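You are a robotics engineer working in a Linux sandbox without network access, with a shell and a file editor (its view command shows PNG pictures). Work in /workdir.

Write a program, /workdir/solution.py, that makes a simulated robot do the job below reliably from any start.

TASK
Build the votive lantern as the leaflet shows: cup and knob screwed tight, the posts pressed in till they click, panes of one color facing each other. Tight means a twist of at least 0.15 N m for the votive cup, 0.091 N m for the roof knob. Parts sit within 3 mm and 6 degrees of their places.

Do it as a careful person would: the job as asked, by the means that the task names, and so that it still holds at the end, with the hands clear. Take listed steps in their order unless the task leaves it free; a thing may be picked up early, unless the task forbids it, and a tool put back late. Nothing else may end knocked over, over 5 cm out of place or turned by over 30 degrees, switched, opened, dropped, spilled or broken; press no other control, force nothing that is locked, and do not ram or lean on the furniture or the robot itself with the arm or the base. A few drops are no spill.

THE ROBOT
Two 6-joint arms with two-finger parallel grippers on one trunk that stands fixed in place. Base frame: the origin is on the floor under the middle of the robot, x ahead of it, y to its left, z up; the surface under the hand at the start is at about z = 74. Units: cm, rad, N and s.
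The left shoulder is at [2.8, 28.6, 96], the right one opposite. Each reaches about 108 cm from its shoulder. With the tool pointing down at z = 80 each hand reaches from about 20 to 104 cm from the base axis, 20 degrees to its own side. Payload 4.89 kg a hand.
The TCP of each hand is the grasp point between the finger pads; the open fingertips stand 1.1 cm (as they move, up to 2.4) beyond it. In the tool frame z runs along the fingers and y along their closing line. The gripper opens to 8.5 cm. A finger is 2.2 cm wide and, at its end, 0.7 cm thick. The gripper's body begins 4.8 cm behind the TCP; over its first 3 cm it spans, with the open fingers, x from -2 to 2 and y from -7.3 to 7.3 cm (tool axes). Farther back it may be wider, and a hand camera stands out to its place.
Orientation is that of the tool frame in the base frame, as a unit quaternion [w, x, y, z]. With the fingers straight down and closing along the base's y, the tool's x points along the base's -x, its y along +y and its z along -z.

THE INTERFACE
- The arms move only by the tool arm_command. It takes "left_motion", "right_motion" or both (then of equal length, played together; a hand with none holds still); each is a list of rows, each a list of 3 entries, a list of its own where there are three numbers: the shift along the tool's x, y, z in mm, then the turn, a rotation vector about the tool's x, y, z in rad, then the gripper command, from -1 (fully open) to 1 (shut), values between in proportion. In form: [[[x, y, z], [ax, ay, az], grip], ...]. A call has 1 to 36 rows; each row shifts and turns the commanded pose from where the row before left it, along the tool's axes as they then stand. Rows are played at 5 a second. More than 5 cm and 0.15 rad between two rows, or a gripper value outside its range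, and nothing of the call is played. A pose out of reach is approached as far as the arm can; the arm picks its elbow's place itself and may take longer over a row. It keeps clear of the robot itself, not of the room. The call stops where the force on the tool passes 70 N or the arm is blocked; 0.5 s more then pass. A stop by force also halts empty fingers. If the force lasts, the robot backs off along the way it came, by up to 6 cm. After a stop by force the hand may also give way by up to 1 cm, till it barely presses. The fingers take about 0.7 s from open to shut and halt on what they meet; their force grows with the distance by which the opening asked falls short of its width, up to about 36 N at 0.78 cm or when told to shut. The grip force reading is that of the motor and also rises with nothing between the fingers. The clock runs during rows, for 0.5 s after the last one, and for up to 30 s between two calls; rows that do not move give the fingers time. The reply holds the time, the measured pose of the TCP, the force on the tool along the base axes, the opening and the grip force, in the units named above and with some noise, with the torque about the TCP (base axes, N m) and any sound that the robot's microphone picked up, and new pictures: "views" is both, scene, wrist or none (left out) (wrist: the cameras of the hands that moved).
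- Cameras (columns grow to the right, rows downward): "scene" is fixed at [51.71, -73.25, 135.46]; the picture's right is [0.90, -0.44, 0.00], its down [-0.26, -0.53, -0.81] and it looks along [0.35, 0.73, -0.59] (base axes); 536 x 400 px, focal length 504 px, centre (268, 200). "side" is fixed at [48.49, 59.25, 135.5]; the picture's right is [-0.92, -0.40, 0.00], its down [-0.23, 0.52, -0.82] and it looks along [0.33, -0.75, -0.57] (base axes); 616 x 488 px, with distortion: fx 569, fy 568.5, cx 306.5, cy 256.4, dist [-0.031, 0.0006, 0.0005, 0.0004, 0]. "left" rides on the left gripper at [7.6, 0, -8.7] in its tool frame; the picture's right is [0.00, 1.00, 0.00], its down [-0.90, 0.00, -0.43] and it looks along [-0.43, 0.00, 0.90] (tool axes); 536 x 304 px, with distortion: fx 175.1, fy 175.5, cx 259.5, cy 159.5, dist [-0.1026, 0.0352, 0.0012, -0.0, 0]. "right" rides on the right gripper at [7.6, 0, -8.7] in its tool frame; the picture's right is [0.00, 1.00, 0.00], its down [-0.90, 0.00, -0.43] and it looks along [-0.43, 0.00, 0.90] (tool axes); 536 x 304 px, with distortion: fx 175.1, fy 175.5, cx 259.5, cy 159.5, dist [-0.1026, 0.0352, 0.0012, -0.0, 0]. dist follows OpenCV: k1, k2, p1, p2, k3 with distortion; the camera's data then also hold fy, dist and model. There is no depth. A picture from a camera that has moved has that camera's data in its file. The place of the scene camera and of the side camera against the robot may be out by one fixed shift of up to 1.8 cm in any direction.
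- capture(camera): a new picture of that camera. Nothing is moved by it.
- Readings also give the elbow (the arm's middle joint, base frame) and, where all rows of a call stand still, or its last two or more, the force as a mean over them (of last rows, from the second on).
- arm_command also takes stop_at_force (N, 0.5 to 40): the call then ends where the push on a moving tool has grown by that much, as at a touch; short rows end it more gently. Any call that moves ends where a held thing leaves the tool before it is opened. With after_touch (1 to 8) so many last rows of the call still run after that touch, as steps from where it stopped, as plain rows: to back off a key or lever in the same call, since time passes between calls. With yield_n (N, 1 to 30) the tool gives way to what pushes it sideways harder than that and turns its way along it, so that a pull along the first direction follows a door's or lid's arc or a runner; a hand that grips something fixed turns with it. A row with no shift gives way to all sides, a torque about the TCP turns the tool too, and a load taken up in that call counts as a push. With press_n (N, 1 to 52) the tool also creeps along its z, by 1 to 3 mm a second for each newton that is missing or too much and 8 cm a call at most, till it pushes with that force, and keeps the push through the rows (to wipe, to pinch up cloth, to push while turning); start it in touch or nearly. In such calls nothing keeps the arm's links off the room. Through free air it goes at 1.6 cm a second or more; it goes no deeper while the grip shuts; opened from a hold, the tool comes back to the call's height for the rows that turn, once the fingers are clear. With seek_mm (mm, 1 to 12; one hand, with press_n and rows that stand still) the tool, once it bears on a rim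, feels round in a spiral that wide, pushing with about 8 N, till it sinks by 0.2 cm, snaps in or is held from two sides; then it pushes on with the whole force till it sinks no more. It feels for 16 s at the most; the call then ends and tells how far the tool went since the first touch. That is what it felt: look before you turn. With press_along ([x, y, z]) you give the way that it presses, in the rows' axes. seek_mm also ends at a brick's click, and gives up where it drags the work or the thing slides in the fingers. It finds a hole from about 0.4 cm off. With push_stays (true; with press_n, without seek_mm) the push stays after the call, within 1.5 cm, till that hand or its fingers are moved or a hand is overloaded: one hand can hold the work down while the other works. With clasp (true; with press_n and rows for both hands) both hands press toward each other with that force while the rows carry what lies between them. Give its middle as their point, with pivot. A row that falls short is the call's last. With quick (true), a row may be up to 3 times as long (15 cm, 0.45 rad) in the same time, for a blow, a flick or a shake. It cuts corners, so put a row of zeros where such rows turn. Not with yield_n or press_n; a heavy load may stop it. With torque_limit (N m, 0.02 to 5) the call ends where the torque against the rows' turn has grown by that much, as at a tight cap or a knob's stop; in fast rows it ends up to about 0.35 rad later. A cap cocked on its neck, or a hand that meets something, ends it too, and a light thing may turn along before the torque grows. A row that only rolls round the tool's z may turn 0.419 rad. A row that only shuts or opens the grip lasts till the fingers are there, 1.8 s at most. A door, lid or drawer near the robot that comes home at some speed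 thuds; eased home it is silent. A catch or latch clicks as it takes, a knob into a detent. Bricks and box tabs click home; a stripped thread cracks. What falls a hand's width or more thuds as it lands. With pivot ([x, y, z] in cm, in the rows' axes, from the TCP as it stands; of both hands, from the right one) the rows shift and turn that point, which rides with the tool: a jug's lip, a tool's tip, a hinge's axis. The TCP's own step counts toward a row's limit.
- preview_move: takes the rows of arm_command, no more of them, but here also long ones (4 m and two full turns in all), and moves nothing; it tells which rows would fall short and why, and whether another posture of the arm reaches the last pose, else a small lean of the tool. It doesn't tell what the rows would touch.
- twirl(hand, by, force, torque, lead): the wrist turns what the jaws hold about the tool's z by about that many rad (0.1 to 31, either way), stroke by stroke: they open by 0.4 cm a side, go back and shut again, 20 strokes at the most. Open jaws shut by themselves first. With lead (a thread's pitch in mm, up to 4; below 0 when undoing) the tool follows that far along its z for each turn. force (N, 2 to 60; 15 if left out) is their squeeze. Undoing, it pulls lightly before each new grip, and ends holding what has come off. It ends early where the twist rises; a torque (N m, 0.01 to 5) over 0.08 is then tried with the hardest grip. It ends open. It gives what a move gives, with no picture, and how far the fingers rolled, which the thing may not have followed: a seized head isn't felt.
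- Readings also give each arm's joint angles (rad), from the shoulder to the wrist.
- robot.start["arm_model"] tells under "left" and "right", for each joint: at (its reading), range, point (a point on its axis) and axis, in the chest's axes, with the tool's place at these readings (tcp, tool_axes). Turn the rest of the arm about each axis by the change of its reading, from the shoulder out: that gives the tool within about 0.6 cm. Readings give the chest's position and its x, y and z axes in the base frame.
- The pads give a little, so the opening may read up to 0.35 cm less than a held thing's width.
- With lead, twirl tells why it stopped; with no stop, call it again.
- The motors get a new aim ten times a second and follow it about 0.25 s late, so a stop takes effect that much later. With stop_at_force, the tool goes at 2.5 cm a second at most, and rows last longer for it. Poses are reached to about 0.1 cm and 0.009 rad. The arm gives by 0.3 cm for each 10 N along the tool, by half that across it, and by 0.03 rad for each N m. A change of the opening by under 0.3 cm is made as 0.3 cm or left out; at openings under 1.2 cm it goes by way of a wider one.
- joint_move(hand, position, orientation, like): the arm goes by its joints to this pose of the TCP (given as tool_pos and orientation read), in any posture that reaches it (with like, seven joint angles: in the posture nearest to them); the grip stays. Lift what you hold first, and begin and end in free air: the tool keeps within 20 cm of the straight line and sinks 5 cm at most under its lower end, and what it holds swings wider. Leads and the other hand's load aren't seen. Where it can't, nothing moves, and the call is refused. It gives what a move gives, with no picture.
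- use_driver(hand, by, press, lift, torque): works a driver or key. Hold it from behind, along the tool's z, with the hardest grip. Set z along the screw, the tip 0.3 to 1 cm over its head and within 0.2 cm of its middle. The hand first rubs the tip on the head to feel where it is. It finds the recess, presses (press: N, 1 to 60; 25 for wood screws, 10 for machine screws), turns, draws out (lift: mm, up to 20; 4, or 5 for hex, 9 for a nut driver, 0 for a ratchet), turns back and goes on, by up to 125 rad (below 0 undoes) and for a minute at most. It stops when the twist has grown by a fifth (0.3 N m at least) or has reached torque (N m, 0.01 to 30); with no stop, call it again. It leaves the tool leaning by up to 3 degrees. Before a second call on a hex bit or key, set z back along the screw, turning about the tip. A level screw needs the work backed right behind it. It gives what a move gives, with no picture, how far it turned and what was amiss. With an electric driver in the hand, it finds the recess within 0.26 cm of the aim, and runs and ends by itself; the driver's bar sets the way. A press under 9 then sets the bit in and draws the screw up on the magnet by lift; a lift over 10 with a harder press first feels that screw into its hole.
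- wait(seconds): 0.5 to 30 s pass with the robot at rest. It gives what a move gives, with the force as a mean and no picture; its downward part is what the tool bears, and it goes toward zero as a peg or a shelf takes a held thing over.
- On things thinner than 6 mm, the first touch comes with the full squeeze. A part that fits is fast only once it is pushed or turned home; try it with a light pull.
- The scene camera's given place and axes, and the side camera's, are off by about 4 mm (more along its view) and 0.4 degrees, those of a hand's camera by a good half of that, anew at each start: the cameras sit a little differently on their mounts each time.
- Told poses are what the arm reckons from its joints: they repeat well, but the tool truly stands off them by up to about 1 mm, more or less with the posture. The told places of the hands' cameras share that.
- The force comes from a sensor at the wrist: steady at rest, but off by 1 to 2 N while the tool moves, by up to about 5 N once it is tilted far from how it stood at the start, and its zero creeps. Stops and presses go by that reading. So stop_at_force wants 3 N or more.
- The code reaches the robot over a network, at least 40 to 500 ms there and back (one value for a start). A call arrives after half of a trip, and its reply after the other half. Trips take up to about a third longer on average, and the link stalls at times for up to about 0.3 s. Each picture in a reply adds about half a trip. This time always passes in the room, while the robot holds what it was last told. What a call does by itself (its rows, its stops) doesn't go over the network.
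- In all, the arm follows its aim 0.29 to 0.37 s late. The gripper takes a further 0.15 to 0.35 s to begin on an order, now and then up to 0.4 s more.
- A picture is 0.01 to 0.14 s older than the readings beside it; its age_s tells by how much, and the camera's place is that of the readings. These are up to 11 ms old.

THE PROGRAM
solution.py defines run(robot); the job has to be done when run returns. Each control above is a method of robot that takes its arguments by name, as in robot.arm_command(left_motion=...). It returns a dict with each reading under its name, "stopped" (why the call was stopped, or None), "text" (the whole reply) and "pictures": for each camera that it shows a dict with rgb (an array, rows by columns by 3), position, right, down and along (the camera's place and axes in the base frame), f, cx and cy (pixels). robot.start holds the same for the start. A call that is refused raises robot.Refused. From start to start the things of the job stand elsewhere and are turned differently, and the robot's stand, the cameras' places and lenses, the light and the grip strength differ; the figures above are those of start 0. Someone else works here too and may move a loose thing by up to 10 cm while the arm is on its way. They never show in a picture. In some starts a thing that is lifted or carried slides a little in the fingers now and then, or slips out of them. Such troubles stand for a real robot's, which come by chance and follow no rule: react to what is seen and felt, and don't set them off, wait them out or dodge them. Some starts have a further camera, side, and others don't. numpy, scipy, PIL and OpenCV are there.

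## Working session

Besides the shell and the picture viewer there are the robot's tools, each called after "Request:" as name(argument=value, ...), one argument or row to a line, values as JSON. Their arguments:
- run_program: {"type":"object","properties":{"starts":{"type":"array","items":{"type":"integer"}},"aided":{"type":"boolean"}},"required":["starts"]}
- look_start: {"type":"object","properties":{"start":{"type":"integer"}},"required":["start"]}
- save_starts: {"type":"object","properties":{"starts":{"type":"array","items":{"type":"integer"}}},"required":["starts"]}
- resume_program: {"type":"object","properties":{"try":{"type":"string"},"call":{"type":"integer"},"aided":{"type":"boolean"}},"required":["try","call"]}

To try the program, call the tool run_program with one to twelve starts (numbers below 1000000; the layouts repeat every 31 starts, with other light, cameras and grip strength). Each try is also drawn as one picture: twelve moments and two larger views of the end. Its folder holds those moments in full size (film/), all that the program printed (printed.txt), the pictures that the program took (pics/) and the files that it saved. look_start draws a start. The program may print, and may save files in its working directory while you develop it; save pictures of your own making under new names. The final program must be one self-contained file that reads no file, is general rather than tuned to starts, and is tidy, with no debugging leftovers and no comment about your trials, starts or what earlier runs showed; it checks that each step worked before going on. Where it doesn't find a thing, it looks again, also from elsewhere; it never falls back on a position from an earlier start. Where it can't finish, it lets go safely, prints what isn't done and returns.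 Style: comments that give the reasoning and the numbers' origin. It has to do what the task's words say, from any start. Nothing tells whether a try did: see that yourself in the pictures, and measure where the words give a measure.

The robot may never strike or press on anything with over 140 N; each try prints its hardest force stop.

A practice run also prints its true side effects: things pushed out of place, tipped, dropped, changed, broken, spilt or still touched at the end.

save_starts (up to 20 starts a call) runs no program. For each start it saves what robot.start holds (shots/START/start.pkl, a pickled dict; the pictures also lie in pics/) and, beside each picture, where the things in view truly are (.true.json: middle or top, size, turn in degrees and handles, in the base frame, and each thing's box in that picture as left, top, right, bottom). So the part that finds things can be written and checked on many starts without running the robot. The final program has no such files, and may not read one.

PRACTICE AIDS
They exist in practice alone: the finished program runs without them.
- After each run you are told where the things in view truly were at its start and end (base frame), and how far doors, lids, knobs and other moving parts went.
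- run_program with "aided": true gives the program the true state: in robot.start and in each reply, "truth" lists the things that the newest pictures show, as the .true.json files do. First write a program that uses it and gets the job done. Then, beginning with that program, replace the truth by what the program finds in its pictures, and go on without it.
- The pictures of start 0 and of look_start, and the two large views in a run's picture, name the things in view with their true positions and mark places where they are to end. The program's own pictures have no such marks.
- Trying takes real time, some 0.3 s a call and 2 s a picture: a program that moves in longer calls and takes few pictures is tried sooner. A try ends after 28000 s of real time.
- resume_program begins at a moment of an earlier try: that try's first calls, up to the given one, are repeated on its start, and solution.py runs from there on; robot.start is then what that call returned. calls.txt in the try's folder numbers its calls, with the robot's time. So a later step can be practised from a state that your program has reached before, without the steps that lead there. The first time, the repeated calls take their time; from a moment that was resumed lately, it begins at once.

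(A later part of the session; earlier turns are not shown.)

```bash
cd /workdir; cat dev/src/30_vision.py
```

```text
# ------------------------------------------------------------------ vision

WORK_AREA = np.array([[44.0, -52.0], [112.0, 48.0]])   # the top, as far as the arms reach
WOOD = np.array([150.0, 126.0, 88.0])                  # the top's colour in a balanced picture


def above(value, limit, soft):
    """A soft test of value > limit, from 0 to 1."""
    return np.clip((value - limit) / (2 * soft) + 0.5, 0, 1)


def likeness(colour, rgb):
    """How much balanced pixels look like a material, from 0 to 1.

    Log ratios of the channels hardly change with shading. The limits lie between
    the values sampled from each material; the top itself has a yellow of 0.2 to 0.5
    and lies on the line on which ruddy is 0.
    """
    logs = np.log(rgb + 8)
    light = logs[..., 0] - math.log(WOOD[0] + 8)
    red, yellow = logs[..., 0] - logs[..., 1], logs[..., 1] - logs[..., 2]
    ruddy = red - 0.07 - 0.29 * yellow
    if colour in ("stone", "paper", "slate"):
        grey = above(0.19, yellow, 0.04) * above(0.12, np.abs(red), 0.03)
        return grey * (above(-0.15, light, 0.15) if colour == "slate" else above(light, -0.3, 0.15))
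    tests = {
        "hole": [(-0.35, light, 0.25)],
        "black": [(-0.85, light, 0.3), (0.65, yellow, 0.15), (ruddy, -0.2, 0.06)],
        "brass": [(yellow, 0.55, 0.12), (0.13, ruddy, 0.05), (ruddy, -0.16, 0.04)],
        "orange": [(ruddy, 0.15, 0.05), (yellow, 0.45 * red + 0.1, 0.12)],
        "green": [(-0.13, ruddy, 0.06), (yellow, 0.25, 0.1)],
        "wax": [(red - yellow, 0.2, 0.1)],
        "walnut": [(ruddy, 0.04, 0.025), (0.3, ruddy, 0.06), (0.5, yellow, 0.15)],
        "beech": [(ruddy, 0.035, 0.02), (0.2, ruddy, 0.04), (yellow, 0.2, 0.06),
                  (0.9, yellow, 0.1), (light, -1.0, 0.2)]}
    return np.prod([above(*test) for test in tests[colour]], axis=0)


def sample(image, pixels):
    """An image's values at an array of (column, row) places; 0 outside it."""
    pixels = pixels.astype(np.float32)
    return cv2.remap(image, pixels[..., 0], pixels[..., 1], cv2.INTER_LINEAR)


class Camera:
    """What has been learnt about one hand's camera."""

    def __init__(self):
        self.mount = np.eye(4)   # its true pose in the frame of its told pose
        self.wood = WOOD         # how the table looked in its last picture


class View:
    """One picture of a hand camera, balanced on the colour of the table."""

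    def __init__(self, picture, camera, hand, things):
        axes = np.array([picture[key] for key in ("right", "down", "along")]).T
        self.told = pose(picture["position"], Rotation.from_matrix(axes).as_matrix())
        self.camera, self.hand = camera, hand
        self.lens = np.array([[picture["f"], 0, picture["cx"]],
                              [0, picture.get("fy", picture["f"]), picture["cy"]], [0, 0, 1]])
        self.dist = np.array(picture.get("dist", [0.0] * 5), float)
        raw = np.asarray(picture["rgb"], np.float32)
        self.size = np.array(raw.shape[1::-1])

        # Every fourth pixel tells well enough where the hand, the known things and the bare top are.
        rows, columns = np.mgrid[2:raw.shape[0]:4, 2:raw.shape[1]:4]
        rays = self.rays(np.c_[columns.ravel(), rows.ravel()])
        origin = self.at[:3, 3]
        depth, colour = cast(things + [hand], origin, rays)
        self.expected = colour.reshape(rows.shape)
        self.depth = cv2.resize(np.minimum(depth, 999).reshape(rows.shape).astype(np.float32),
                                tuple(self.size), interpolation=cv2.INTER_NEAREST)
        spots = (origin + rays * (TABLE - origin[2]) / np.minimum(rays[:, 2:], -1e-3))[:, :2]
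        bare = ((colour == "table") & (spots > WORK_AREA[0] + 8).all(1)
                & (spots < WORK_AREA[1] - 10).all(1))
        wood = cv2.blur(raw, (3, 3))[rows, columns].reshape(-1, 3)[bare]
        wood = wood[(wood[:, 0] > 1.3 * wood[:, 2]) & (wood[:, 0] < 1.5 * wood[:, 1])]
        if len(wood) > 200:
            camera.wood = np.median(wood, axis=0)
        self.rgb = raw * (WOOD / camera.wood).astype(np.float32)
        self.looks = {}

    @property
    def at(self):
        return self.told @ self.camera.mount

    def look(self, colour):
        """The picture as likeness to one material."""
        if colour not in self.looks:
            smooth = cv2.GaussianBlur(self.rgb, (0, 0), 0.7)
            self.looks[colour] = likeness(colour, smooth).astype(np.float32)
        return self.looks[colour]

    def telling(self, colour):
        """1 where a material would be news: not on the hand, nor on a known thing made of it."""
        taken = cv2.dilate(np.isin(self.expected, ("hand", colour)).astype(np.uint8), None)
        return 1 - cv2.resize(taken, tuple(self.size)).astype(np.float32)

    def rays(self, pixels):
        flat = cv2.undistortPoints(np.asarray(pixels, float).reshape(-1, 1, 2), self.lens, self.dist)
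        return unit(np.c_[flat[:, 0], np.ones(len(flat))]) @ self.at[:3, :3].T

    def project(self, points):
        """The pixels of points; those behind the camera land outside the picture."""
        local = carry(inverse(self.at), points)
        x, y = np.clip(local[:, :2] / np.maximum(local[:, 2:], 1e-3), -3, 3).T
        k1, k2, p1, p2, k3 = self.dist
        square = x * x + y * y
        capped = np.minimum(square, 4)   # the lens model only holds inside the picture
        gain = 1 + capped * (k1 + capped * (k2 + capped * k3))
        bent = np.c_[x * gain + 2 * p1 * x * y + p2 * (square + 2 * x * x),
                     y * gain + 2 * p2 * x * y + p1 * (square + 2 * y * y)]
        return bent * self.lens.diagonal()[:2] + self.lens[:2, 2]


class Sweep:
    """Finds things in a patch of the top by the colours seen at each place and height."""

    CELL = 0.5

    def __init__(self, views, patch):
        self.views = views
        self.xs, self.ys = [np.arange(low, high, self.CELL) for low, high in patch.T]
        self.layers, self.masks = {}, {}

    def layer(self, colour, height):
        """Likeness to a material over the patch at one height, averaged over the views."""
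        if colour not in self.masks:
            self.masks[colour] = [view.telling(colour) for view in self.views]
        if (colour, height) not in self.layers:
            points = np.stack(np.meshgrid(self.xs, self.ys, height, indexing="ij"), -1)[:, :, 0]
            total = weight = 0
            for view, mask in zip(self.views, self.masks[colour]):
                pixels = view.project(points.reshape(-1, 3)).reshape(len(self.xs), -1, 2)
                in_sight = np.linalg.norm(points - view.at[:3, 3], axis=2) < sample(view.depth, pixels) + 1
                seen = sample(mask, pixels) * in_sight
                total, weight = total + seen * sample(view.look(colour), pixels), weight + seen
            self.layers[colour, height] = total / np.maximum(weight, min(2, len(self.views)))
        return self.layers[colour, height]

    def match(self, thing, at):
        """For each place of a thing that stands as in at: its colours inside less those around."""
        change = at @ inverse(thing.at)
        bodies = [(part.shape, change @ part.at) for part in thing.group()]
        span = max(np.abs(carry(place, shape.corners)[:, :2]).max() for shape, place in bodies)
        count = math.ceil((span + 1.6) / self.CELL)
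        cells = np.arange(-count, count + 1) * self.CELL
        score = 0
        colours = {shape.colour for shape, _ in bodies}
        for colour in colours:
            own = [(shape, place) for shape, place in bodies if shape.colour == colour]
            tops = np.concatenate([carry(place, shape.corners)[:, 2] for shape, place in own])
            heights = np.unique(np.round(
                2 * (tops.min() + np.ptp(tops) * np.array([0.2, 0.5, 0.85]))) / 2)
            points = np.stack(np.meshgrid(cells, cells, heights, indexing="ij"), -1)
            gap = np.min([shape.distance(carry(inverse(place), points.reshape(-1, 3)))
                          for shape, place in own], axis=0).reshape(points.shape[:3])
            inside = gap < 0.2
            around = (gap < 1.6) & (gap.min(axis=2, keepdims=True) > 0.6)
            kernel = inside / max(inside.sum(), 1) - around / max(around.sum(), 1)
            for k, height in enumerate(heights):
                score = score + cv2.filter2D(self.layer(colour, height), -1, kernel[..., k],
                                             borderType=cv2.BORDER_REPLICATE)
        return score / len(colours)

    def guesses(self, thing, stances, most=3):
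        """The best few places of a thing as (score, pose); stances are poses at x = y = 0."""
        scores = np.array([self.match(thing, stance) for stance in stances])
        best, found = scores.max(axis=0), []
        for _ in range(most):
            i, j = np.unravel_index(best.argmax(), best.shape)
            stance = stances[scores[:, i, j].argmax()]
            found.append((float(best[i, j]), shifted(stance, [self.xs[i], self.ys[j], 0])))
            best[max(i - 5, 0):i + 6, max(j - 5, 0):j + 6] = -1
        return found

    def tumbled(self, shape, most=2):
        """The best few poses of a shape that may lie in any way, as (score, pose).

        Random poses are scored by the colour inside less that around, and the best are
        varied ever more finely.
        """
        volume = np.stack([self.layer(shape.colour, TABLE + k * self.CELL) for k in range(40)], -1) ** 2
        corner = np.array([self.xs[0], self.ys[0], TABLE])
        cells = np.indices(volume.shape).reshape(3, -1).T * self.CELL + corner
        random = np.random.default_rng(0)
        points = random.uniform(shape.low - 1.5, shape.high + 1.5, (4000, 3))
        gap = shape.distance(points)
        points = np.vstack([points[gap < 0][:60], points[(gap > 0.7) & (gap < 1.5)][:60]]) - shape.middle
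        weights = np.repeat([1 / 60, -0.5 / 60], 60)
        found = []
        for _ in range(most):
            chance = volume.ravel().astype(float) ** 2 + 1e-12
            places = cells[random.choice(len(cells), 4000, p=chance / chance.sum())]
            turns = Rotation.from_quat(random.normal(size=(4000, 4))).as_matrix()
            for spread in np.geomspace(1, 0.08, 16):
                spots = (places[:, None] + points @ turns.transpose(0, 2, 1) - corner) / self.CELL
                scores = weights @ map_coordinates(volume, spots.T, order=1)
                best = np.argsort(-scores)[:100]
                winner = scores[best[0]], pose(places[best[0]], turns[best[0]]) @ pose(-shape.middle)
                parents = np.repeat(best, 12)
                change = random.normal(size=(1200, 6)) * spread * (np.arange(1200) % 12 > 0)[:, None]
                places, turns = places[parents] + 0.7 * change[:, :3], turn(0.3 * change[:, 3:]) @ turns[parents]
            found.append(winner)
            near = np.linalg.norm(cells - carry(winner[1], shape.middle), axis=1) < shape.radius + 1
            volume[near.reshape(volume.shape)] = 0
        return found


def outline(thing, view, others, reach):
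    """Measures how far a thing's outline in a picture is from where its pose puts it.

    Only edges are used that are in plain sight and have another material behind them.
    Gives the edge points, the gradient of each one's offset (px per cm), the offsets
    (px, nan where no fitting edge lies within reach cm), as three arrays.
    """
    origin = view.at[:3, 3]
    rows, owner = thing.shape.edges
    points = carry(thing.at, rows[:, 0])
    along, first, second = (rows[:, k] @ thing.at[:3, :3].T for k in (1, 2, 3))
    sight = unit(points - origin)
    pixels = view.project(points)
    keep = (((first * sight).sum(1) * (second * sight).sum(1) < 0)
            & (pixels > 4).all(1) & (pixels < view.size - 5).all(1))
    if not keep.any():
        return np.zeros((0, 3)), np.zeros((0, 3)), np.zeros(0)
    points, along, sight, pixels = points[keep], along[keep], sight[keep], pixels[keep]
    colour = np.array([solid.colour for solid in thing.shape.solids])[owner[keep]]

    slope = np.stack([view.project(points + 0.01 * axis) - pixels for axis in np.eye(3)], -1) / 0.01
    tangent = unit(np.einsum("nij,nj->ni", slope, along))
    normal = tangent[:, ::-1] * [1, -1]
    gradient = np.einsum("ni,nij->nj", normal, slope)
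    outward = np.sign((gradient * (first + second)[keep]).sum(1, keepdims=True))
    normal, gradient = normal * outward, gradient * outward

    scene = others + [view.hand]
    depth = np.linalg.norm(points - origin, axis=1)
    before = cast(scene, origin, view.rays(pixels - 1.5 * normal))
    behind = cast(scene, origin, view.rays(pixels + 2.0 * normal))
    keep = ((cast(scene, origin, sight)[0] > depth - 0.05)
            & ((before[1] == colour) | (before[0] > depth - 0.3))
            & (behind[1] != colour) & (behind[1] != "hand") & (behind[0] > depth - 0.6))
    points, gradient, colour = points[keep], gradient[keep], colour[keep]
    if not keep.any():
        return points, gradient, np.zeros(0)

    # Across each edge, in half pixels: the edge is the sharpest change of colour
    # that has the thing's material on its inner side and something else outside.
    limit = np.clip(reach * np.linalg.norm(gradient, axis=1, keepdims=True), 2.0, 16)
    steps = np.arange(-2 * math.ceil(limit.max()) - 12, 2 * math.ceil(limit.max()) + 6) / 2
    lines = pixels[keep, None] + steps[:, None] * normal[keep, None]
    profile = np.sqrt(sum(sample(view.rgb, lines + side * tangent[keep, None])
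                          for side in (-1, 0, 1)) / 3 + 20)
    change = np.linalg.norm(np.roll(profile, 1, 1) - np.roll(profile, -1, 1), axis=2)
    alike = np.zeros(lines.shape[:2])
    for name in set(colour):
        alike[colour == name] = sample(view.look(name), lines[colour == name])
    # Glossy parts mirror their surroundings near the outline, so colour farther in counts too.
    inner = np.max([np.roll(alike, k, 1) * (1 - 0.05 * k) for k in (2, 4, 7, 10)], axis=0)
    contrast = inner - np.roll(alike, -4, 1)
    peak = (change >= np.roll(change, 1, 1)) & (change >= np.roll(change, -1, 1))
    merit = (peak * change * np.maximum(contrast, 0) * (np.abs(steps) < limit)
             * np.exp(-0.5 * (steps / limit) ** 2))
    best = np.clip(merit.argmax(axis=1), 1, len(steps) - 2)
    index = np.arange(len(best))
    low, top, high = (change[index, best + k] for k in (-1, 0, 1))
    offset = steps[best] + 0.25 * (high - low) / np.maximum(2 * top - low - high, 1e-6)
    found = (merit[index, best] > 0) & (contrast[index, best] > 0.15) & (top > 0.2)
    return points, gradient, np.where(found, offset, np.nan)


def nudge(motion):
    """The pose of a small motion: a shift and a rotation vector."""
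    return pose(motion[:3], turn(motion[3:]))


def fit(thing, views, scene, play, axes=np.eye(3), reaches=(1.2, 0.6, 0.3, 0.15), mount=None):
    """Moves a thing, riders and all, till its outline lies on the edges in the views.

    play says how far it may be from its present pose: three shifts and three turns
    about the given axes. With mount, the play of the views' camera, that is fitted too.
    Gives the share of the outline that was confirmed, and the number of points tried.
    """
    group = thing.group()
    scene = group + [other for other in scene if other not in group]
    spread = np.maximum(np.r_[play, np.zeros(6) if mount is None else mount], 1e-5)
    moved = np.zeros(12)
    for reach in reaches:
        pivot = pose(thing.middle(), axes)
        rows, offsets, scales = [], [], []
        for view, part in itertools.product(views, group):
            points, gradient, offset = outline(part, view, scene, reach)
            rows.append(np.hstack([
                sign * vector @ frame[:3, :3] for sign, frame in ((1, pivot), (-1, view.at))
                for vector in (gradient, np.cross(points - frame[:3, 3], gradient))]))
            offsets.append(offset)
            scales.append(np.maximum(0.3 * reach * np.linalg.norm(gradient, axis=1), 0.5))
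        rows, offsets, scales = np.vstack(rows), np.concatenate(offsets), np.concatenate(scales)
        tried, found = len(offsets), ~np.isnan(offsets)
        rows, offsets, scales = rows[found], offsets[found], scales[found]
        step = np.zeros(12)
        for widening in (4, 2, 1, 1, 1):
            # Cauchy weights; neighbouring points share their errors, so each counts as 1.5 px.
            weight = 1 / (1 + ((offsets - rows @ step) / (widening * scales)) ** 2) / 1.5 ** 2
            step = np.linalg.solve((rows.T * weight) @ rows + np.diag(spread ** -2.0),
                                   (rows.T * weight) @ offsets - moved / spread ** 2)
        moved += step
        thing.move(pivot @ nudge(step[:6]) @ inverse(pivot) @ thing.at)
        if mount is not None:
            views[0].camera.mount = views[0].camera.mount @ nudge(step[6:])
    return (np.abs(offsets - rows @ step) < 1.2).sum() / max(tried, 1), tried
```

```bash
cd /workdir; cat dev/src/40_arm.py dev/src/50_plan.py
```

```text
# -------------------------------------------------------------------- arms

# Link lengths, worked out from the joint axes of robot.start["arm_model"].
UPPER_ARM, FOREARM, WRIST_OFFSET, WRIST_LINK, TOOL_LENGTH = 42.5, 39.2, 13.4, 10.0, 24.2
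LINK_RADIUS = 5.8   # covers the housings of the wrist and forearm
ROLL_LIMIT = 2.98   # the last joint ends at 3.05 rad either way
LEAST_SPARE = 0.5   # reach kept in hand, since a straight elbow moves poorly
WIDE_OPEN = 8.5


def shoulder(side):
    return np.array([6.0, 42.0 * side, 96.0])


def posture(side, tool):
    """For a tool pose: the reach to spare, the last joint's angle, points along the links."""
    fingers = tool[:3, 2]
    wrist = tool[:3, 3] - TOOL_LENGTH * fingers
    x, y, _ = wrist - shoulder(side)
    heading = math.atan2(y, x) + side * math.asin(min(WRIST_OFFSET / math.hypot(x, y), 1))
    across = np.array([-math.sin(heading), math.cos(heading), 0])
    axis = unit(np.cross(fingers, across))
    roll = math.atan2(axis @ tool[:3, 1], -axis @ tool[:3, 0])
    knuckle = wrist - WRIST_LINK * axis
    end = knuckle + side * WRIST_OFFSET * across
    span = np.linalg.norm(end - shoulder(side))
    back = (shoulder(side) - end) / span
    bend = math.acos(np.clip((FOREARM ** 2 + span ** 2 - UPPER_ARM ** 2) / (2 * FOREARM * span), -1, 1))
    forearm = back * math.cos(bend) + np.cross(across, back) * math.sin(bend)
    links = [wrist + 5 * fingers, wrist, wrist - 3 * fingers, (wrist + knuckle) / 2, knuckle,
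             (knuckle + end) / 2] + [end + k * forearm for k in (0, 7, 14, 21, 28)]
    return UPPER_ARM + FOREARM - span, roll, np.array(links)


def within_reach(side, tool):
    """The pose, drawn in toward the shoulder if it lies beyond the arm's reach."""
    for _ in range(3):
        lack = LEAST_SPARE - posture(side, tool)[0]
        if lack > 0:
            tool = shifted(tool, lack * unit((shoulder(side) - tool[:3, 3]) * [1, 1, 0]))
    return tool


def heading_to(side, point):
    """The bearing of a point from a shoulder."""
    x, y, _ = point - shoulder(side)
    return math.atan2(y, x)


def line(start, end, step=3.0, extra_turns=0):
    """Poses from start (left out) to end, spinning about the vertical on the way.

    They are at most step cm and 0.13 rad apart; a row may take 5 cm and 0.15 rad.
    """
    spin = yaw_of(end @ inverse(start))
    rest = rotvec(inverse(pose(yaw=spin) @ start) @ end)
    spin += 2 * math.pi * extra_turns
    count = max(1, math.ceil(apart(start, end) / step),
                math.ceil((abs(spin) + np.linalg.norm(rest)) / 0.13))
    return [pose(start[:3, 3] + share * (end - start)[:3, 3],
                 turn(UP * spin * share) @ start[:3, :3] @ turn(rest * share))
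            for share in np.arange(1, count + 1) / count]


class Arm:
    """One arm. Rows add up on the commanded pose, so that is tracked here as the aim."""

    def __init__(self, robot, name):
        self.robot, self.name, self.side = robot, name, SIDE[name]
        self.camera = Camera()
        self.reply = robot.start
        self.aim = self.tool
        self.asked = WIDE_OPEN          # the opening that the fingers are told
        self.held = self.in_hand = None  # a part, and its pose in the tool frame
        self.clicks = 0
        self.met_twist = False           # whether the last twirl ended at a rising twist

    def read(self, key):
        return self.reply[f"{self.name}_{key}"]

    @property
    def tool(self):
        w, x, y, z = self.read("orientation")
        return pose(self.read("tool_pos"), Rotation.from_quat([x, y, z, w]).as_matrix())

    @property
    def opening(self):
        return round(max(self.read("opening"), 0.0), 1)

    def take_in(self, reply):
        self.reply = reply
        self.clicks += "snap" in reply["text"]
        if self.held:
            self.held.at = self.tool @ self.in_hand

    def play(self, poses, **options):
        """Goes through the poses; gives the reason if that was cut short, else None."""
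        grip = 1 - 2 * self.asked / WIDE_OPEN
        for first in range(0, len(poses), 36):
            start, rows = self.aim, []
            for aim in poses[first:first + 36]:
                change = inverse(self.aim) @ aim
                rows.append([(10 * change[:3, 3]).tolist(), rotvec(change).tolist(), grip])
                self.aim = aim
            self.take_in(self.robot.arm_command(**{f"{self.name}_motion": rows}, **options))
            stopped = self.reply["stopped"]
            if self.held and ("left the tool" in (stopped or "")
                              or self.read("opening") < self.asked + 0.12):
                self.aim, self.held, part = self.tool, None, self.held
                raise Trouble(f"the {part.name} slipped out of the {self.name} hand")
            if stopped and "row's line" in stopped:
                way = unit((self.aim - start)[:3, 3])
                self.aim = shifted(self.aim, way * (way @ (self.tool - self.aim)[:3, 3]))
                return stopped
            if stopped or "out of reach" in self.reply["text"]:
                self.aim = self.tool
                return stopped or "a pose was out of reach"
        return None

    def follow(self, poses):
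        """A move through free air."""
        stopped = self.play(poses)
        if stopped:
            raise Trouble(f"the {self.name} hand was stopped: {stopped}")
        # The aim is only known from rounded readings; at rest in the air it is
        # drawn toward them, which keeps errors from adding up.
        error = inverse(self.aim) @ self.tool
        self.aim = self.aim @ nudge(0.3 * np.r_[error[:3, 3], rotvec(error)])

    def go(self, goal, step=3.0):
        self.follow(line(self.aim, goal, step))

    def rise(self, height):
        self.go(within_reach(self.side, shifted(self.aim, UP * height)), step=1.0)

    def feel(self, goal, force=4.0):
        """Creeps toward a pose; tells whether a touch ended that."""
        stopped = self.play(line(self.aim, goal, step=0.3), stop_at_force=force)
        if stopped and "row's line" not in stopped:
            raise Trouble(f"the {self.name} hand was stopped: {stopped}")
        return bool(stopped)

    def fingers(self, opening):
        if opening != self.asked:
            self.asked = opening
            self.play([self.aim])

    def twirl(self, angle):
        """Screws by up to an angle, or undoes; gives the turns. Both threads have a 1 mm pitch."""
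        # The threads run freely under 0.04 N m.
        limit = {"torque": 0.07} if angle > 0 else {}
        self.take_in(self.robot.twirl(hand=self.name, by=max(angle, -31), force=20,
                                      lead=math.copysign(1.0, angle), **limit))
        self.aim, self.asked = self.tool, self.opening
        self.met_twist = "twist" in (self.reply["stopped"] or "")
        return self.reply["fingers rolled"] / (2 * math.pi)

    def wrench(self):
        """The force and the torque on the tool at rest, as two rows."""
        self.play([self.aim] * 3)
        return np.array([self.read("contact_force"), self.read("ft_torque")])

    def look(self, things):
        """A picture of this hand's camera, taken once the arm has come to rest."""
        self.play([self.aim] * 2, views="wrist")
        hand = Thing("hand", hand_shape(self.opening), self.tool)
        return View(self.reply["pictures"][self.name], self.camera, hand, things)


# ---------------------------------------------------------------- planning

class Space:
    """The room for one arm's moves: things as points, the table, and the other arm."""

    def __init__(self, side, things, other_tool):
        self.side = side
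        self.points = np.vstack([carry(thing.at, thing.shape.skin) for thing in things]
                                + [np.zeros((1, 3))])
        self.other = np.vstack([posture(-side, other_tool)[2],
                                carry(other_tool, [[0, 0, -4], [5, 0, -10], [0, 0, -12]])])

    def gap(self, shape, at):
        """The least distance from a shape to the things."""
        near = self.points[np.abs(self.points - carry(at, shape.middle)).max(1) < shape.radius + 3]
        return shape.distance(carry(inverse(at), near)).min(initial=3.0)

    def clearance(self, tool, opening, loads=(), floor=0.0):
        """The least distance from hand, links and loads, each (shape, pose in hand), to anything.

        Fingertips work close over the table, so floor cm are added to the distance from it.
        """
        links = posture(self.side, tool)[2]
        bodies = [(hand_shape(opening), tool)] + [(shape, tool @ at) for shape, at in loads]
        gaps = [self.gap(shape, at) for shape, at in bodies]
        gaps += [carry(at, shape.corners)[:, 2].min() - TABLE + floor for shape, at in bodies]
        high = self.points[self.points[:, 2] > links[:, 2].min() - LINK_RADIUS - 3]
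        gaps.append(cdist(links, high).min(initial=99) - LINK_RADIUS)
        gaps.append(links[:, 2].min() - TABLE - LINK_RADIUS)
        gaps.append(cdist(np.vstack([links, carry(tool, [[0, 0, -6]])]), self.other).min()
                    - 2 * LINK_RADIUS - 5)
        return min(gaps)

    def route(self, start, goal, opening, loads=()):
        """Poses that lead from start to goal well clear of everything, as low as will do."""
        ends = [(end, self.clearance(end, opening, loads)) for end in (start, goal)]
        level = max(start[2, 3], goal[2, 3])
        near_robot = pose([58, 18 * self.side, 0], tool_axes(0))
        for margin, detour, rise in itertools.product(
                (1.5, 0.6, 0.2), ([], [near_robot]), (None, 0, 2, 4, 7, 10, 14, 19)):
            if rise is None:
                stops = [start, goal]
            else:
                stops = [start] + [shifted(at, UP * (level + rise - at[2, 3]))
                                   for at in [start] + detour + [goal]] + [goal]
            poses = self.join(stops)
            # The margin is kept, except near an end that has less.
            if poses and all(
                    self.clearance(at, opening, loads)
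                    > min([margin] + [gap - 0.15 + 0.1 * margin * apart(at, end) for end, gap in ends])
                    for at in poses):
                return poses
        raise Trouble("no clear way to the next pose")

    def join(self, stops):
        """Poses through the stops, spinning the way round that the last joint allows."""
        poses = []
        for start, end in zip(stops, stops[1:]):
            for extra_turns in (0, 1, -1):
                leg = [within_reach(self.side, at) for at in line(start, end, 2.5, extra_turns)]
                rolls = [posture(self.side, at)[1] for at in [start] + leg]
                if np.abs(np.diff(rolls)).max() < 1 and np.abs(rolls[1:]).max() < ROLL_LIMIT + 0.04:
                    break
            else:
                return None
            poses += leg
        return [at for start, end in zip([stops[0]] + poses, poses) for at in line(start, end, 3.5)]


def strain(side, tools):
    """A cost that grows as poses near the arm's limits; infinite beyond them."""
    cost = 0
    for tool in tools:
        spare, roll, _ = posture(side, tool)
        lean = math.pi - lean_of(tool)
        if spare < LEAST_SPARE or abs(roll) > ROLL_LIMIT or lean > 1.0:
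            return math.inf
        cost = max(cost, 4 * lean ** 2 + 0.03 * roll ** 2 + 0.3 * max(2.5 - spare, 0))
    return cost


def pinch(point, closing, lean, width):
    """The tool pose that pinches a vertical line, its fingertips reaching down to a point.

    The fingers close along the given direction and lean about it. With a lean, the line
    is kept near the tips' lower corner, so that the pads cover as much of it as they can.
    """
    ahead = unit(np.cross(closing, UP))
    axes = np.array([-ahead, closing, np.cross(closing, ahead)]).T @ turn([0, -lean, 0])
    aside = 0.9 * math.sin(lean)
    height = (1.1 - abs(aside)) * abs(math.sin(lean))
    return pose(point + UP * height - axes @ [aside, 0, fingertip(width)], axes)
```

```bash
cd /workdir; cat dev/src/60_scene.py
```

```text
# ------------------------------------------------------------ the workplace

# In how many ways a thing looks the same when turned about its z; 0 for round ones.
WAYS = {BASE: 4, CUP: 0, CANDLE: 0, POST: 4, ORANGE_PANE: 2, GREEN_PANE: 2, FRAME: 4, ROOF: 4,
        KNOB: 0, POST_HOLDER: 2, PANE_RACK: 1}
STANDS = (BASE, POST_HOLDER, PANE_RACK)   # these are never lifted, so they stay upright
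PANES = (ORANGE_PANE, GREEN_PANE)
WIDE_PARTS = (FRAME, ROOF)
# How far a long part can slide down between the pads before it is lost.
SLACK = {POST: 4.5, ORANGE_PANE: 2.5, GREEN_PANE: 2.5}
# Places for pictures of the whole top, from over the tallest parts: x, y on the own side, lean.
OVERVIEW = [(62, 30, 0), (82, 30, 0), (80, 6, 0.2), (60, 5, 0)]
SECOND_OVERVIEW = [(50, 20, 0), (72, 44, 0), (82, 18, 0.4), (70, -8, 0)]
OVERVIEW_HEIGHT = 101.0


def upright(shape):
    """The stances of a shape on its foot, 7.5 degrees apart."""
    ways = WAYS[shape]
    return [pose(UP * TABLE, yaw=k * math.pi / 24) for k in range(48 // ways if ways else 1)]


def lying(shape, heading):
    """The stance of a shape on its side, its upper end pointing along a heading."""
    return pose(UP * (TABLE + shape.high[1]), turn(UP * (heading + QUARTER)) @ turn([QUARTER, 0, 0]))


def flipped(shape, at):
    """A pose turned end for end about the shape's middle."""
    return at @ pose(shape.middle, turn([math.pi, 0, 0])) @ pose(-shape.middle)


def patch_round(point, half):
    return np.array([point[:2] - half, point[:2] + half])


class Workplace:
    """The two arms and the things on the top: moving among them, and finding them."""

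    def __init__(self, robot):
        self.robot = robot
        self.arms = [Arm(robot, name) for name in SIDE]
        self.base = Thing("base", BASE)
        self.holder, self.rack = Thing("post holder", POST_HOLDER), Thing("pane rack", PANE_RACK)
        self.posts = [Thing("post", POST, pose([x, 0, SLOT_FLOOR])) for x in POST_ROW]
        kinds = [("orange pane", ORANGE_PANE), ("green pane", GREEN_PANE)] * 2
        self.panes = [Thing(*kind, pose([0, y, SLOT_FLOOR])) for kind, y in zip(kinds, PANE_ROW)]
        for post, pane in zip(self.posts, self.panes):
            post.ride_on(self.holder)
            pane.ride_on(self.rack)
        self.cup, self.candle = Thing("cup", CUP), Thing("candle", CANDLE)
        self.frame, self.roof = Thing("frame", FRAME), Thing("roof", ROOF)
        self.knob, self.leaflet = Thing("knob", KNOB), Thing("leaflet", LEAFLET)
        self.known = []     # the things that have been found
        self.busy = None    # the arm that is not parked

    # ---- moving about

    def other(self, arm):
        return self.arms[1 - self.arms.index(arm)]

    @staticmethod
    def parking(arm):
        return pose([42, 50 * arm.side, 104], tool_axes(0))

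    def space(self, arm, ignored=None):
        """The room that an arm has once the other one is parked."""
        things = [thing for thing in self.known if thing not in (arm.held, ignored)]
        return Space(arm.side, things, self.parking(self.other(arm)))

    @staticmethod
    def loads(arm):
        """The held part as it sits in the hand, and as it would after a slide."""
        if not arm.held:
            return []
        shape = arm.held.shape
        return [(shape, arm.in_hand @ pose(-UP * slide)) for slide in {0, SLACK.get(shape, 0)}]

    def travel(self, arm, goal):
        """Takes a hand to a pose; the other hand first gets out of the way."""
        if self.busy not in (arm, None):
            self.park(self.busy)
        self.busy = arm
        arm.follow(self.space(arm).route(arm.aim, goal, arm.opening, self.loads(arm)))

    def park(self, arm):
        self.travel(arm, self.parking(arm))
        self.busy = None

    def view_from(self, arm, at, sought=()):
        self.travel(arm, within_reach(arm.side, at))
        return arm.look([thing for thing in self.known if thing not in sought])

    def overview(self, places, sought=()):
        """Pictures of the whole top, by the hand that holds a part or else by both."""
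        arms = [arm for arm in self.arms if arm.held] or sorted(
            self.arms, key=lambda arm: arm is not self.busy)
        views = []
        for arm in arms:
            if not arm.held:
                arm.fingers(WIDE_OPEN)
            for x, y, lean in places:
                at = pose([x, y * arm.side, OVERVIEW_HEIGHT], tool_axes(0, lean))
                views.append(self.view_from(arm, at, sought))
        return views

    def views_round(self, point, height, sought=(), arm=None):
        """Three pictures of a place from different sides, from that height or the lowest free one."""
        arm = arm or min(self.arms, key=lambda arm: np.linalg.norm(point - shoulder(arm.side))
                         - 8 * (arm is self.busy) - 99 * bool(arm.held))
        if not arm.held:
            arm.fingers(WIDE_OPEN)
        space, views = self.space(arm), []
        for yaw in heading_to(arm.side, point) + np.array([-1.5, 0, 1.5]):
            at = within_reach(arm.side, pose([*point[:2], height], tool_axes(yaw)))
            while space.clearance(at, arm.opening, self.loads(arm)) < 2 and at[2, 3] < 112:
                at = within_reach(arm.side, shifted(at, UP * 2))
            views.append(self.view_from(arm, at, sought))
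        return views

    # ---- finding things

    def survey(self):
        """Finds everything, and learns how each camera sits on its hand."""
        self.busy = self.arms[1]
        self.park(self.arms[1])
        loose = [self.base, self.rack, self.holder, self.roof, self.frame,
                 self.candle, self.cup, self.knob]
        views = []
        for places in (OVERVIEW, SECOND_OVERVIEW):
            views += self.overview(places)
            sweep = Sweep(views, WORK_AREA)
            missing = [thing.name for thing in loose
                       if thing not in self.known and not self.find(thing, sweep)]
            self.find_leaflet(views)
            if not missing:
                break
        else:
            raise Trouble("not found: " + ", ".join(missing))
        for arm in self.arms[::-1]:
            self.calibrate(arm)

    def overlaps(self, thing):
        """Whether a thing is believed to be inside another one."""
        inner = carry(thing.at, 0.7 * thing.shape.corners + 0.3 * thing.shape.middle)
        return any(other.shape.distance(carry(inverse(other.at), inner)).min() < -0.25
                   for other in self.known if other not in thing.group())

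    def find(self, thing, sweep):
        """Looks for an upright thing in a sweep; tells whether it was found, and then places it."""
        before, best, best_merit = thing.at, None, 0.12
        for score, at in sweep.guesses(thing, upright(thing.shape)):
            thing.move(at)
            if score > 0.15 and not self.overlaps(thing):
                share, tried = fit(thing, sweep.views, self.known,
                                   (1, 1, 0, 0, 0, 0.1 * bool(WAYS[thing.shape])))
                if share > 0.3 and tried >= 15 and score * share > best_merit:
                    best, best_merit = thing.at, score * share
        thing.move(before if best is None else best)
        if best is not None and thing not in self.known:
            self.known += thing.group()
        return best is not None

    def find_leaflet(self, views):
        """The leaflet is only in the way; its foot is sought facing the robot, behind the parts."""
        sweep = Sweep(views, WORK_AREA + [[26, 0], [4, 0]])
        stances = [pose(UP * TABLE, yaw=yaw) for yaw in np.arange(-2.7, -0.4, 0.087)]
        fits = []
        for _, at in sweep.guesses(Thing("foot", LEAFLET_FOOT), stances, most=6):
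            self.leaflet.move(at)
            share, _ = fit(self.leaflet, views, self.known, (5, 2, 0, 0, 0, 0.1), reaches=(4, 4, 2, 1))
            fits.append((share, self.leaflet.at))
        share, self.leaflet.at = max(fits, key=lambda pair: pair[0])
        if share > 0.3 and self.leaflet not in self.known:
            self.known.append(self.leaflet)

    def calibrate(self, arm):
        """An offset of the camera turns with the wrist and the base does not, which tells them apart."""
        for _ in range(3):
            views = self.views_round(self.base.middle(), TABLE + 17.5, arm=arm)
            # The task puts the mount's error at about 2 mm and 0.2 degrees.
            fit(self.base, views, self.known, (1, 1, 0, 0, 0, 0.1), reaches=(1, 0.5, 0.3, 0.2, 0.15),
                mount=(0.2, 0.2, 0.15, 0.004, 0.004, 0.004))
            if all(self.seen(self.base, view) for view in views):
                return
            arm.camera.mount = np.eye(4)
            self.find_again(self.base)
        raise Trouble(f"the {arm.name} camera could not be calibrated on the base")

    def seen(self, thing, view):
        """Whether a view shows a thing where it is believed; None if it can't tell."""
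        offsets = np.concatenate([outline(part, view, self.known, 0.3)[2] for part in thing.group()])
        return None if len(offsets) < 15 else bool(np.mean(~np.isnan(offsets)) > 0.4)

    def refit(self, thing, view, play=0.4):
        """Corrects a thing's place from one view; tells how much outline confirmed it."""
        before = thing.at
        turning = 0.1 * play * (WAYS[thing.shape] > 0 or lean_of(before) > 0.2)
        share, tried = fit(thing, [view], self.known, (play, play, 0, 0, 0, turning),
                           reaches=(0.7, 0.4, 0.2, 0.15))
        if share > 0.35 and tried >= 15:
            return share * tried
        thing.move(before)
        return 0

    def find_again(self, thing):
        """Looks for a thing that is not where it was: round that place, then all over the top."""
        print(f"Looking for the {thing.name}.")
        sought, reach = thing.group(), thing.shape.radius
        for places in (None, OVERVIEW, SECOND_OVERVIEW):
            if places:
                sweep = Sweep(self.overview(places, sought), WORK_AREA)
            else:
                # A thing is moved by 10 cm at most, and mostly falls no farther off.
                sweep = Sweep(self.views_round(thing.middle(), OVERVIEW_HEIGHT, sought),
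                              patch_round(thing.middle(), 13 + reach))
            if thing.shape in STANDS:
                if self.find(thing, sweep):
                    return
                continue
            for score, at in sweep.tumbled(thing.shape):
                if score > 0.08:
                    before, thing.at = thing.at, at
                    point = thing.middle()
                    views = self.views_round(point, point[2] + 6 + reach, sought)
                    thing.at = before
                    if self.find_fallen(thing, Sweep(views, patch_round(point, 4 + reach))):
                        return
        raise Trouble(f"the {thing.name} was not found")

    def find_fallen(self, part, sweep):
        """Makes out how a part lies in a small sweep; tells whether it did, and then places it.

        The rough pose is tried as it is and beside the ways in which such a part comes to
        rest; those, and its place so far, count for more.
        """
        shape, before = part.shape, part.at
        rough = sweep.tumbled(shape, most=1)[0][1]
        middle = carry(rough, shape.middle)
        stances = [pose(UP * TABLE, yaw=math.atan2(rough[1, 0], rough[0, 0]))]
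        if not WAYS[shape]:
            stances.append(flipped(shape, stances[0]))
        if shape not in WIDE_PARTS:
            heading = math.atan2(rough[1, 2], rough[0, 2])
            count = 2 if shape in SLACK else 12
            stances += [lying(shape, heading + 2 * math.pi * k / count) for k in range(count)]
        free = (0.5, 0.5, 0.5, 0.15, 0.15, 0.15)
        trials = [(before, (0.1, 0.1, 0, 0, 0, 0.01), 1.3),
                  (rough, free, 1.0), (flipped(shape, rough), free, 1.0)]
        for stance in stances:
            shift = middle - carry(stance, shape.middle)
            raised = shift[2] > 1.0   # it lies on another thing
            trials.append((shifted(stance, shift * [1, 1, raised]),
                           (0.5, 0.5, 0.5 * raised, 0, 0, 0.15), 1.15))
        best, best_merit = None, 10
        for at, play, weight in trials:
            part.at = at
            share, tried = fit(part, sweep.views, self.known, play)
            merit = weight * tried * (1.5 * share - 0.5)   # found edges less half of the missed
            if merit > best_merit and not self.overlaps(part):
                best, best_merit = part.at, merit
        part.at = before if best is None else best
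        if best is None:
            return False
        # Panes and frame look the same end for end: the upper end is the higher or nearer one.
        if shape in (*PANES, FRAME) and best[:3, 2] @ [-1, 0, 3] < 0:
            part.at = flipped(shape, best)
        part.ride_on(None)
        return True
```

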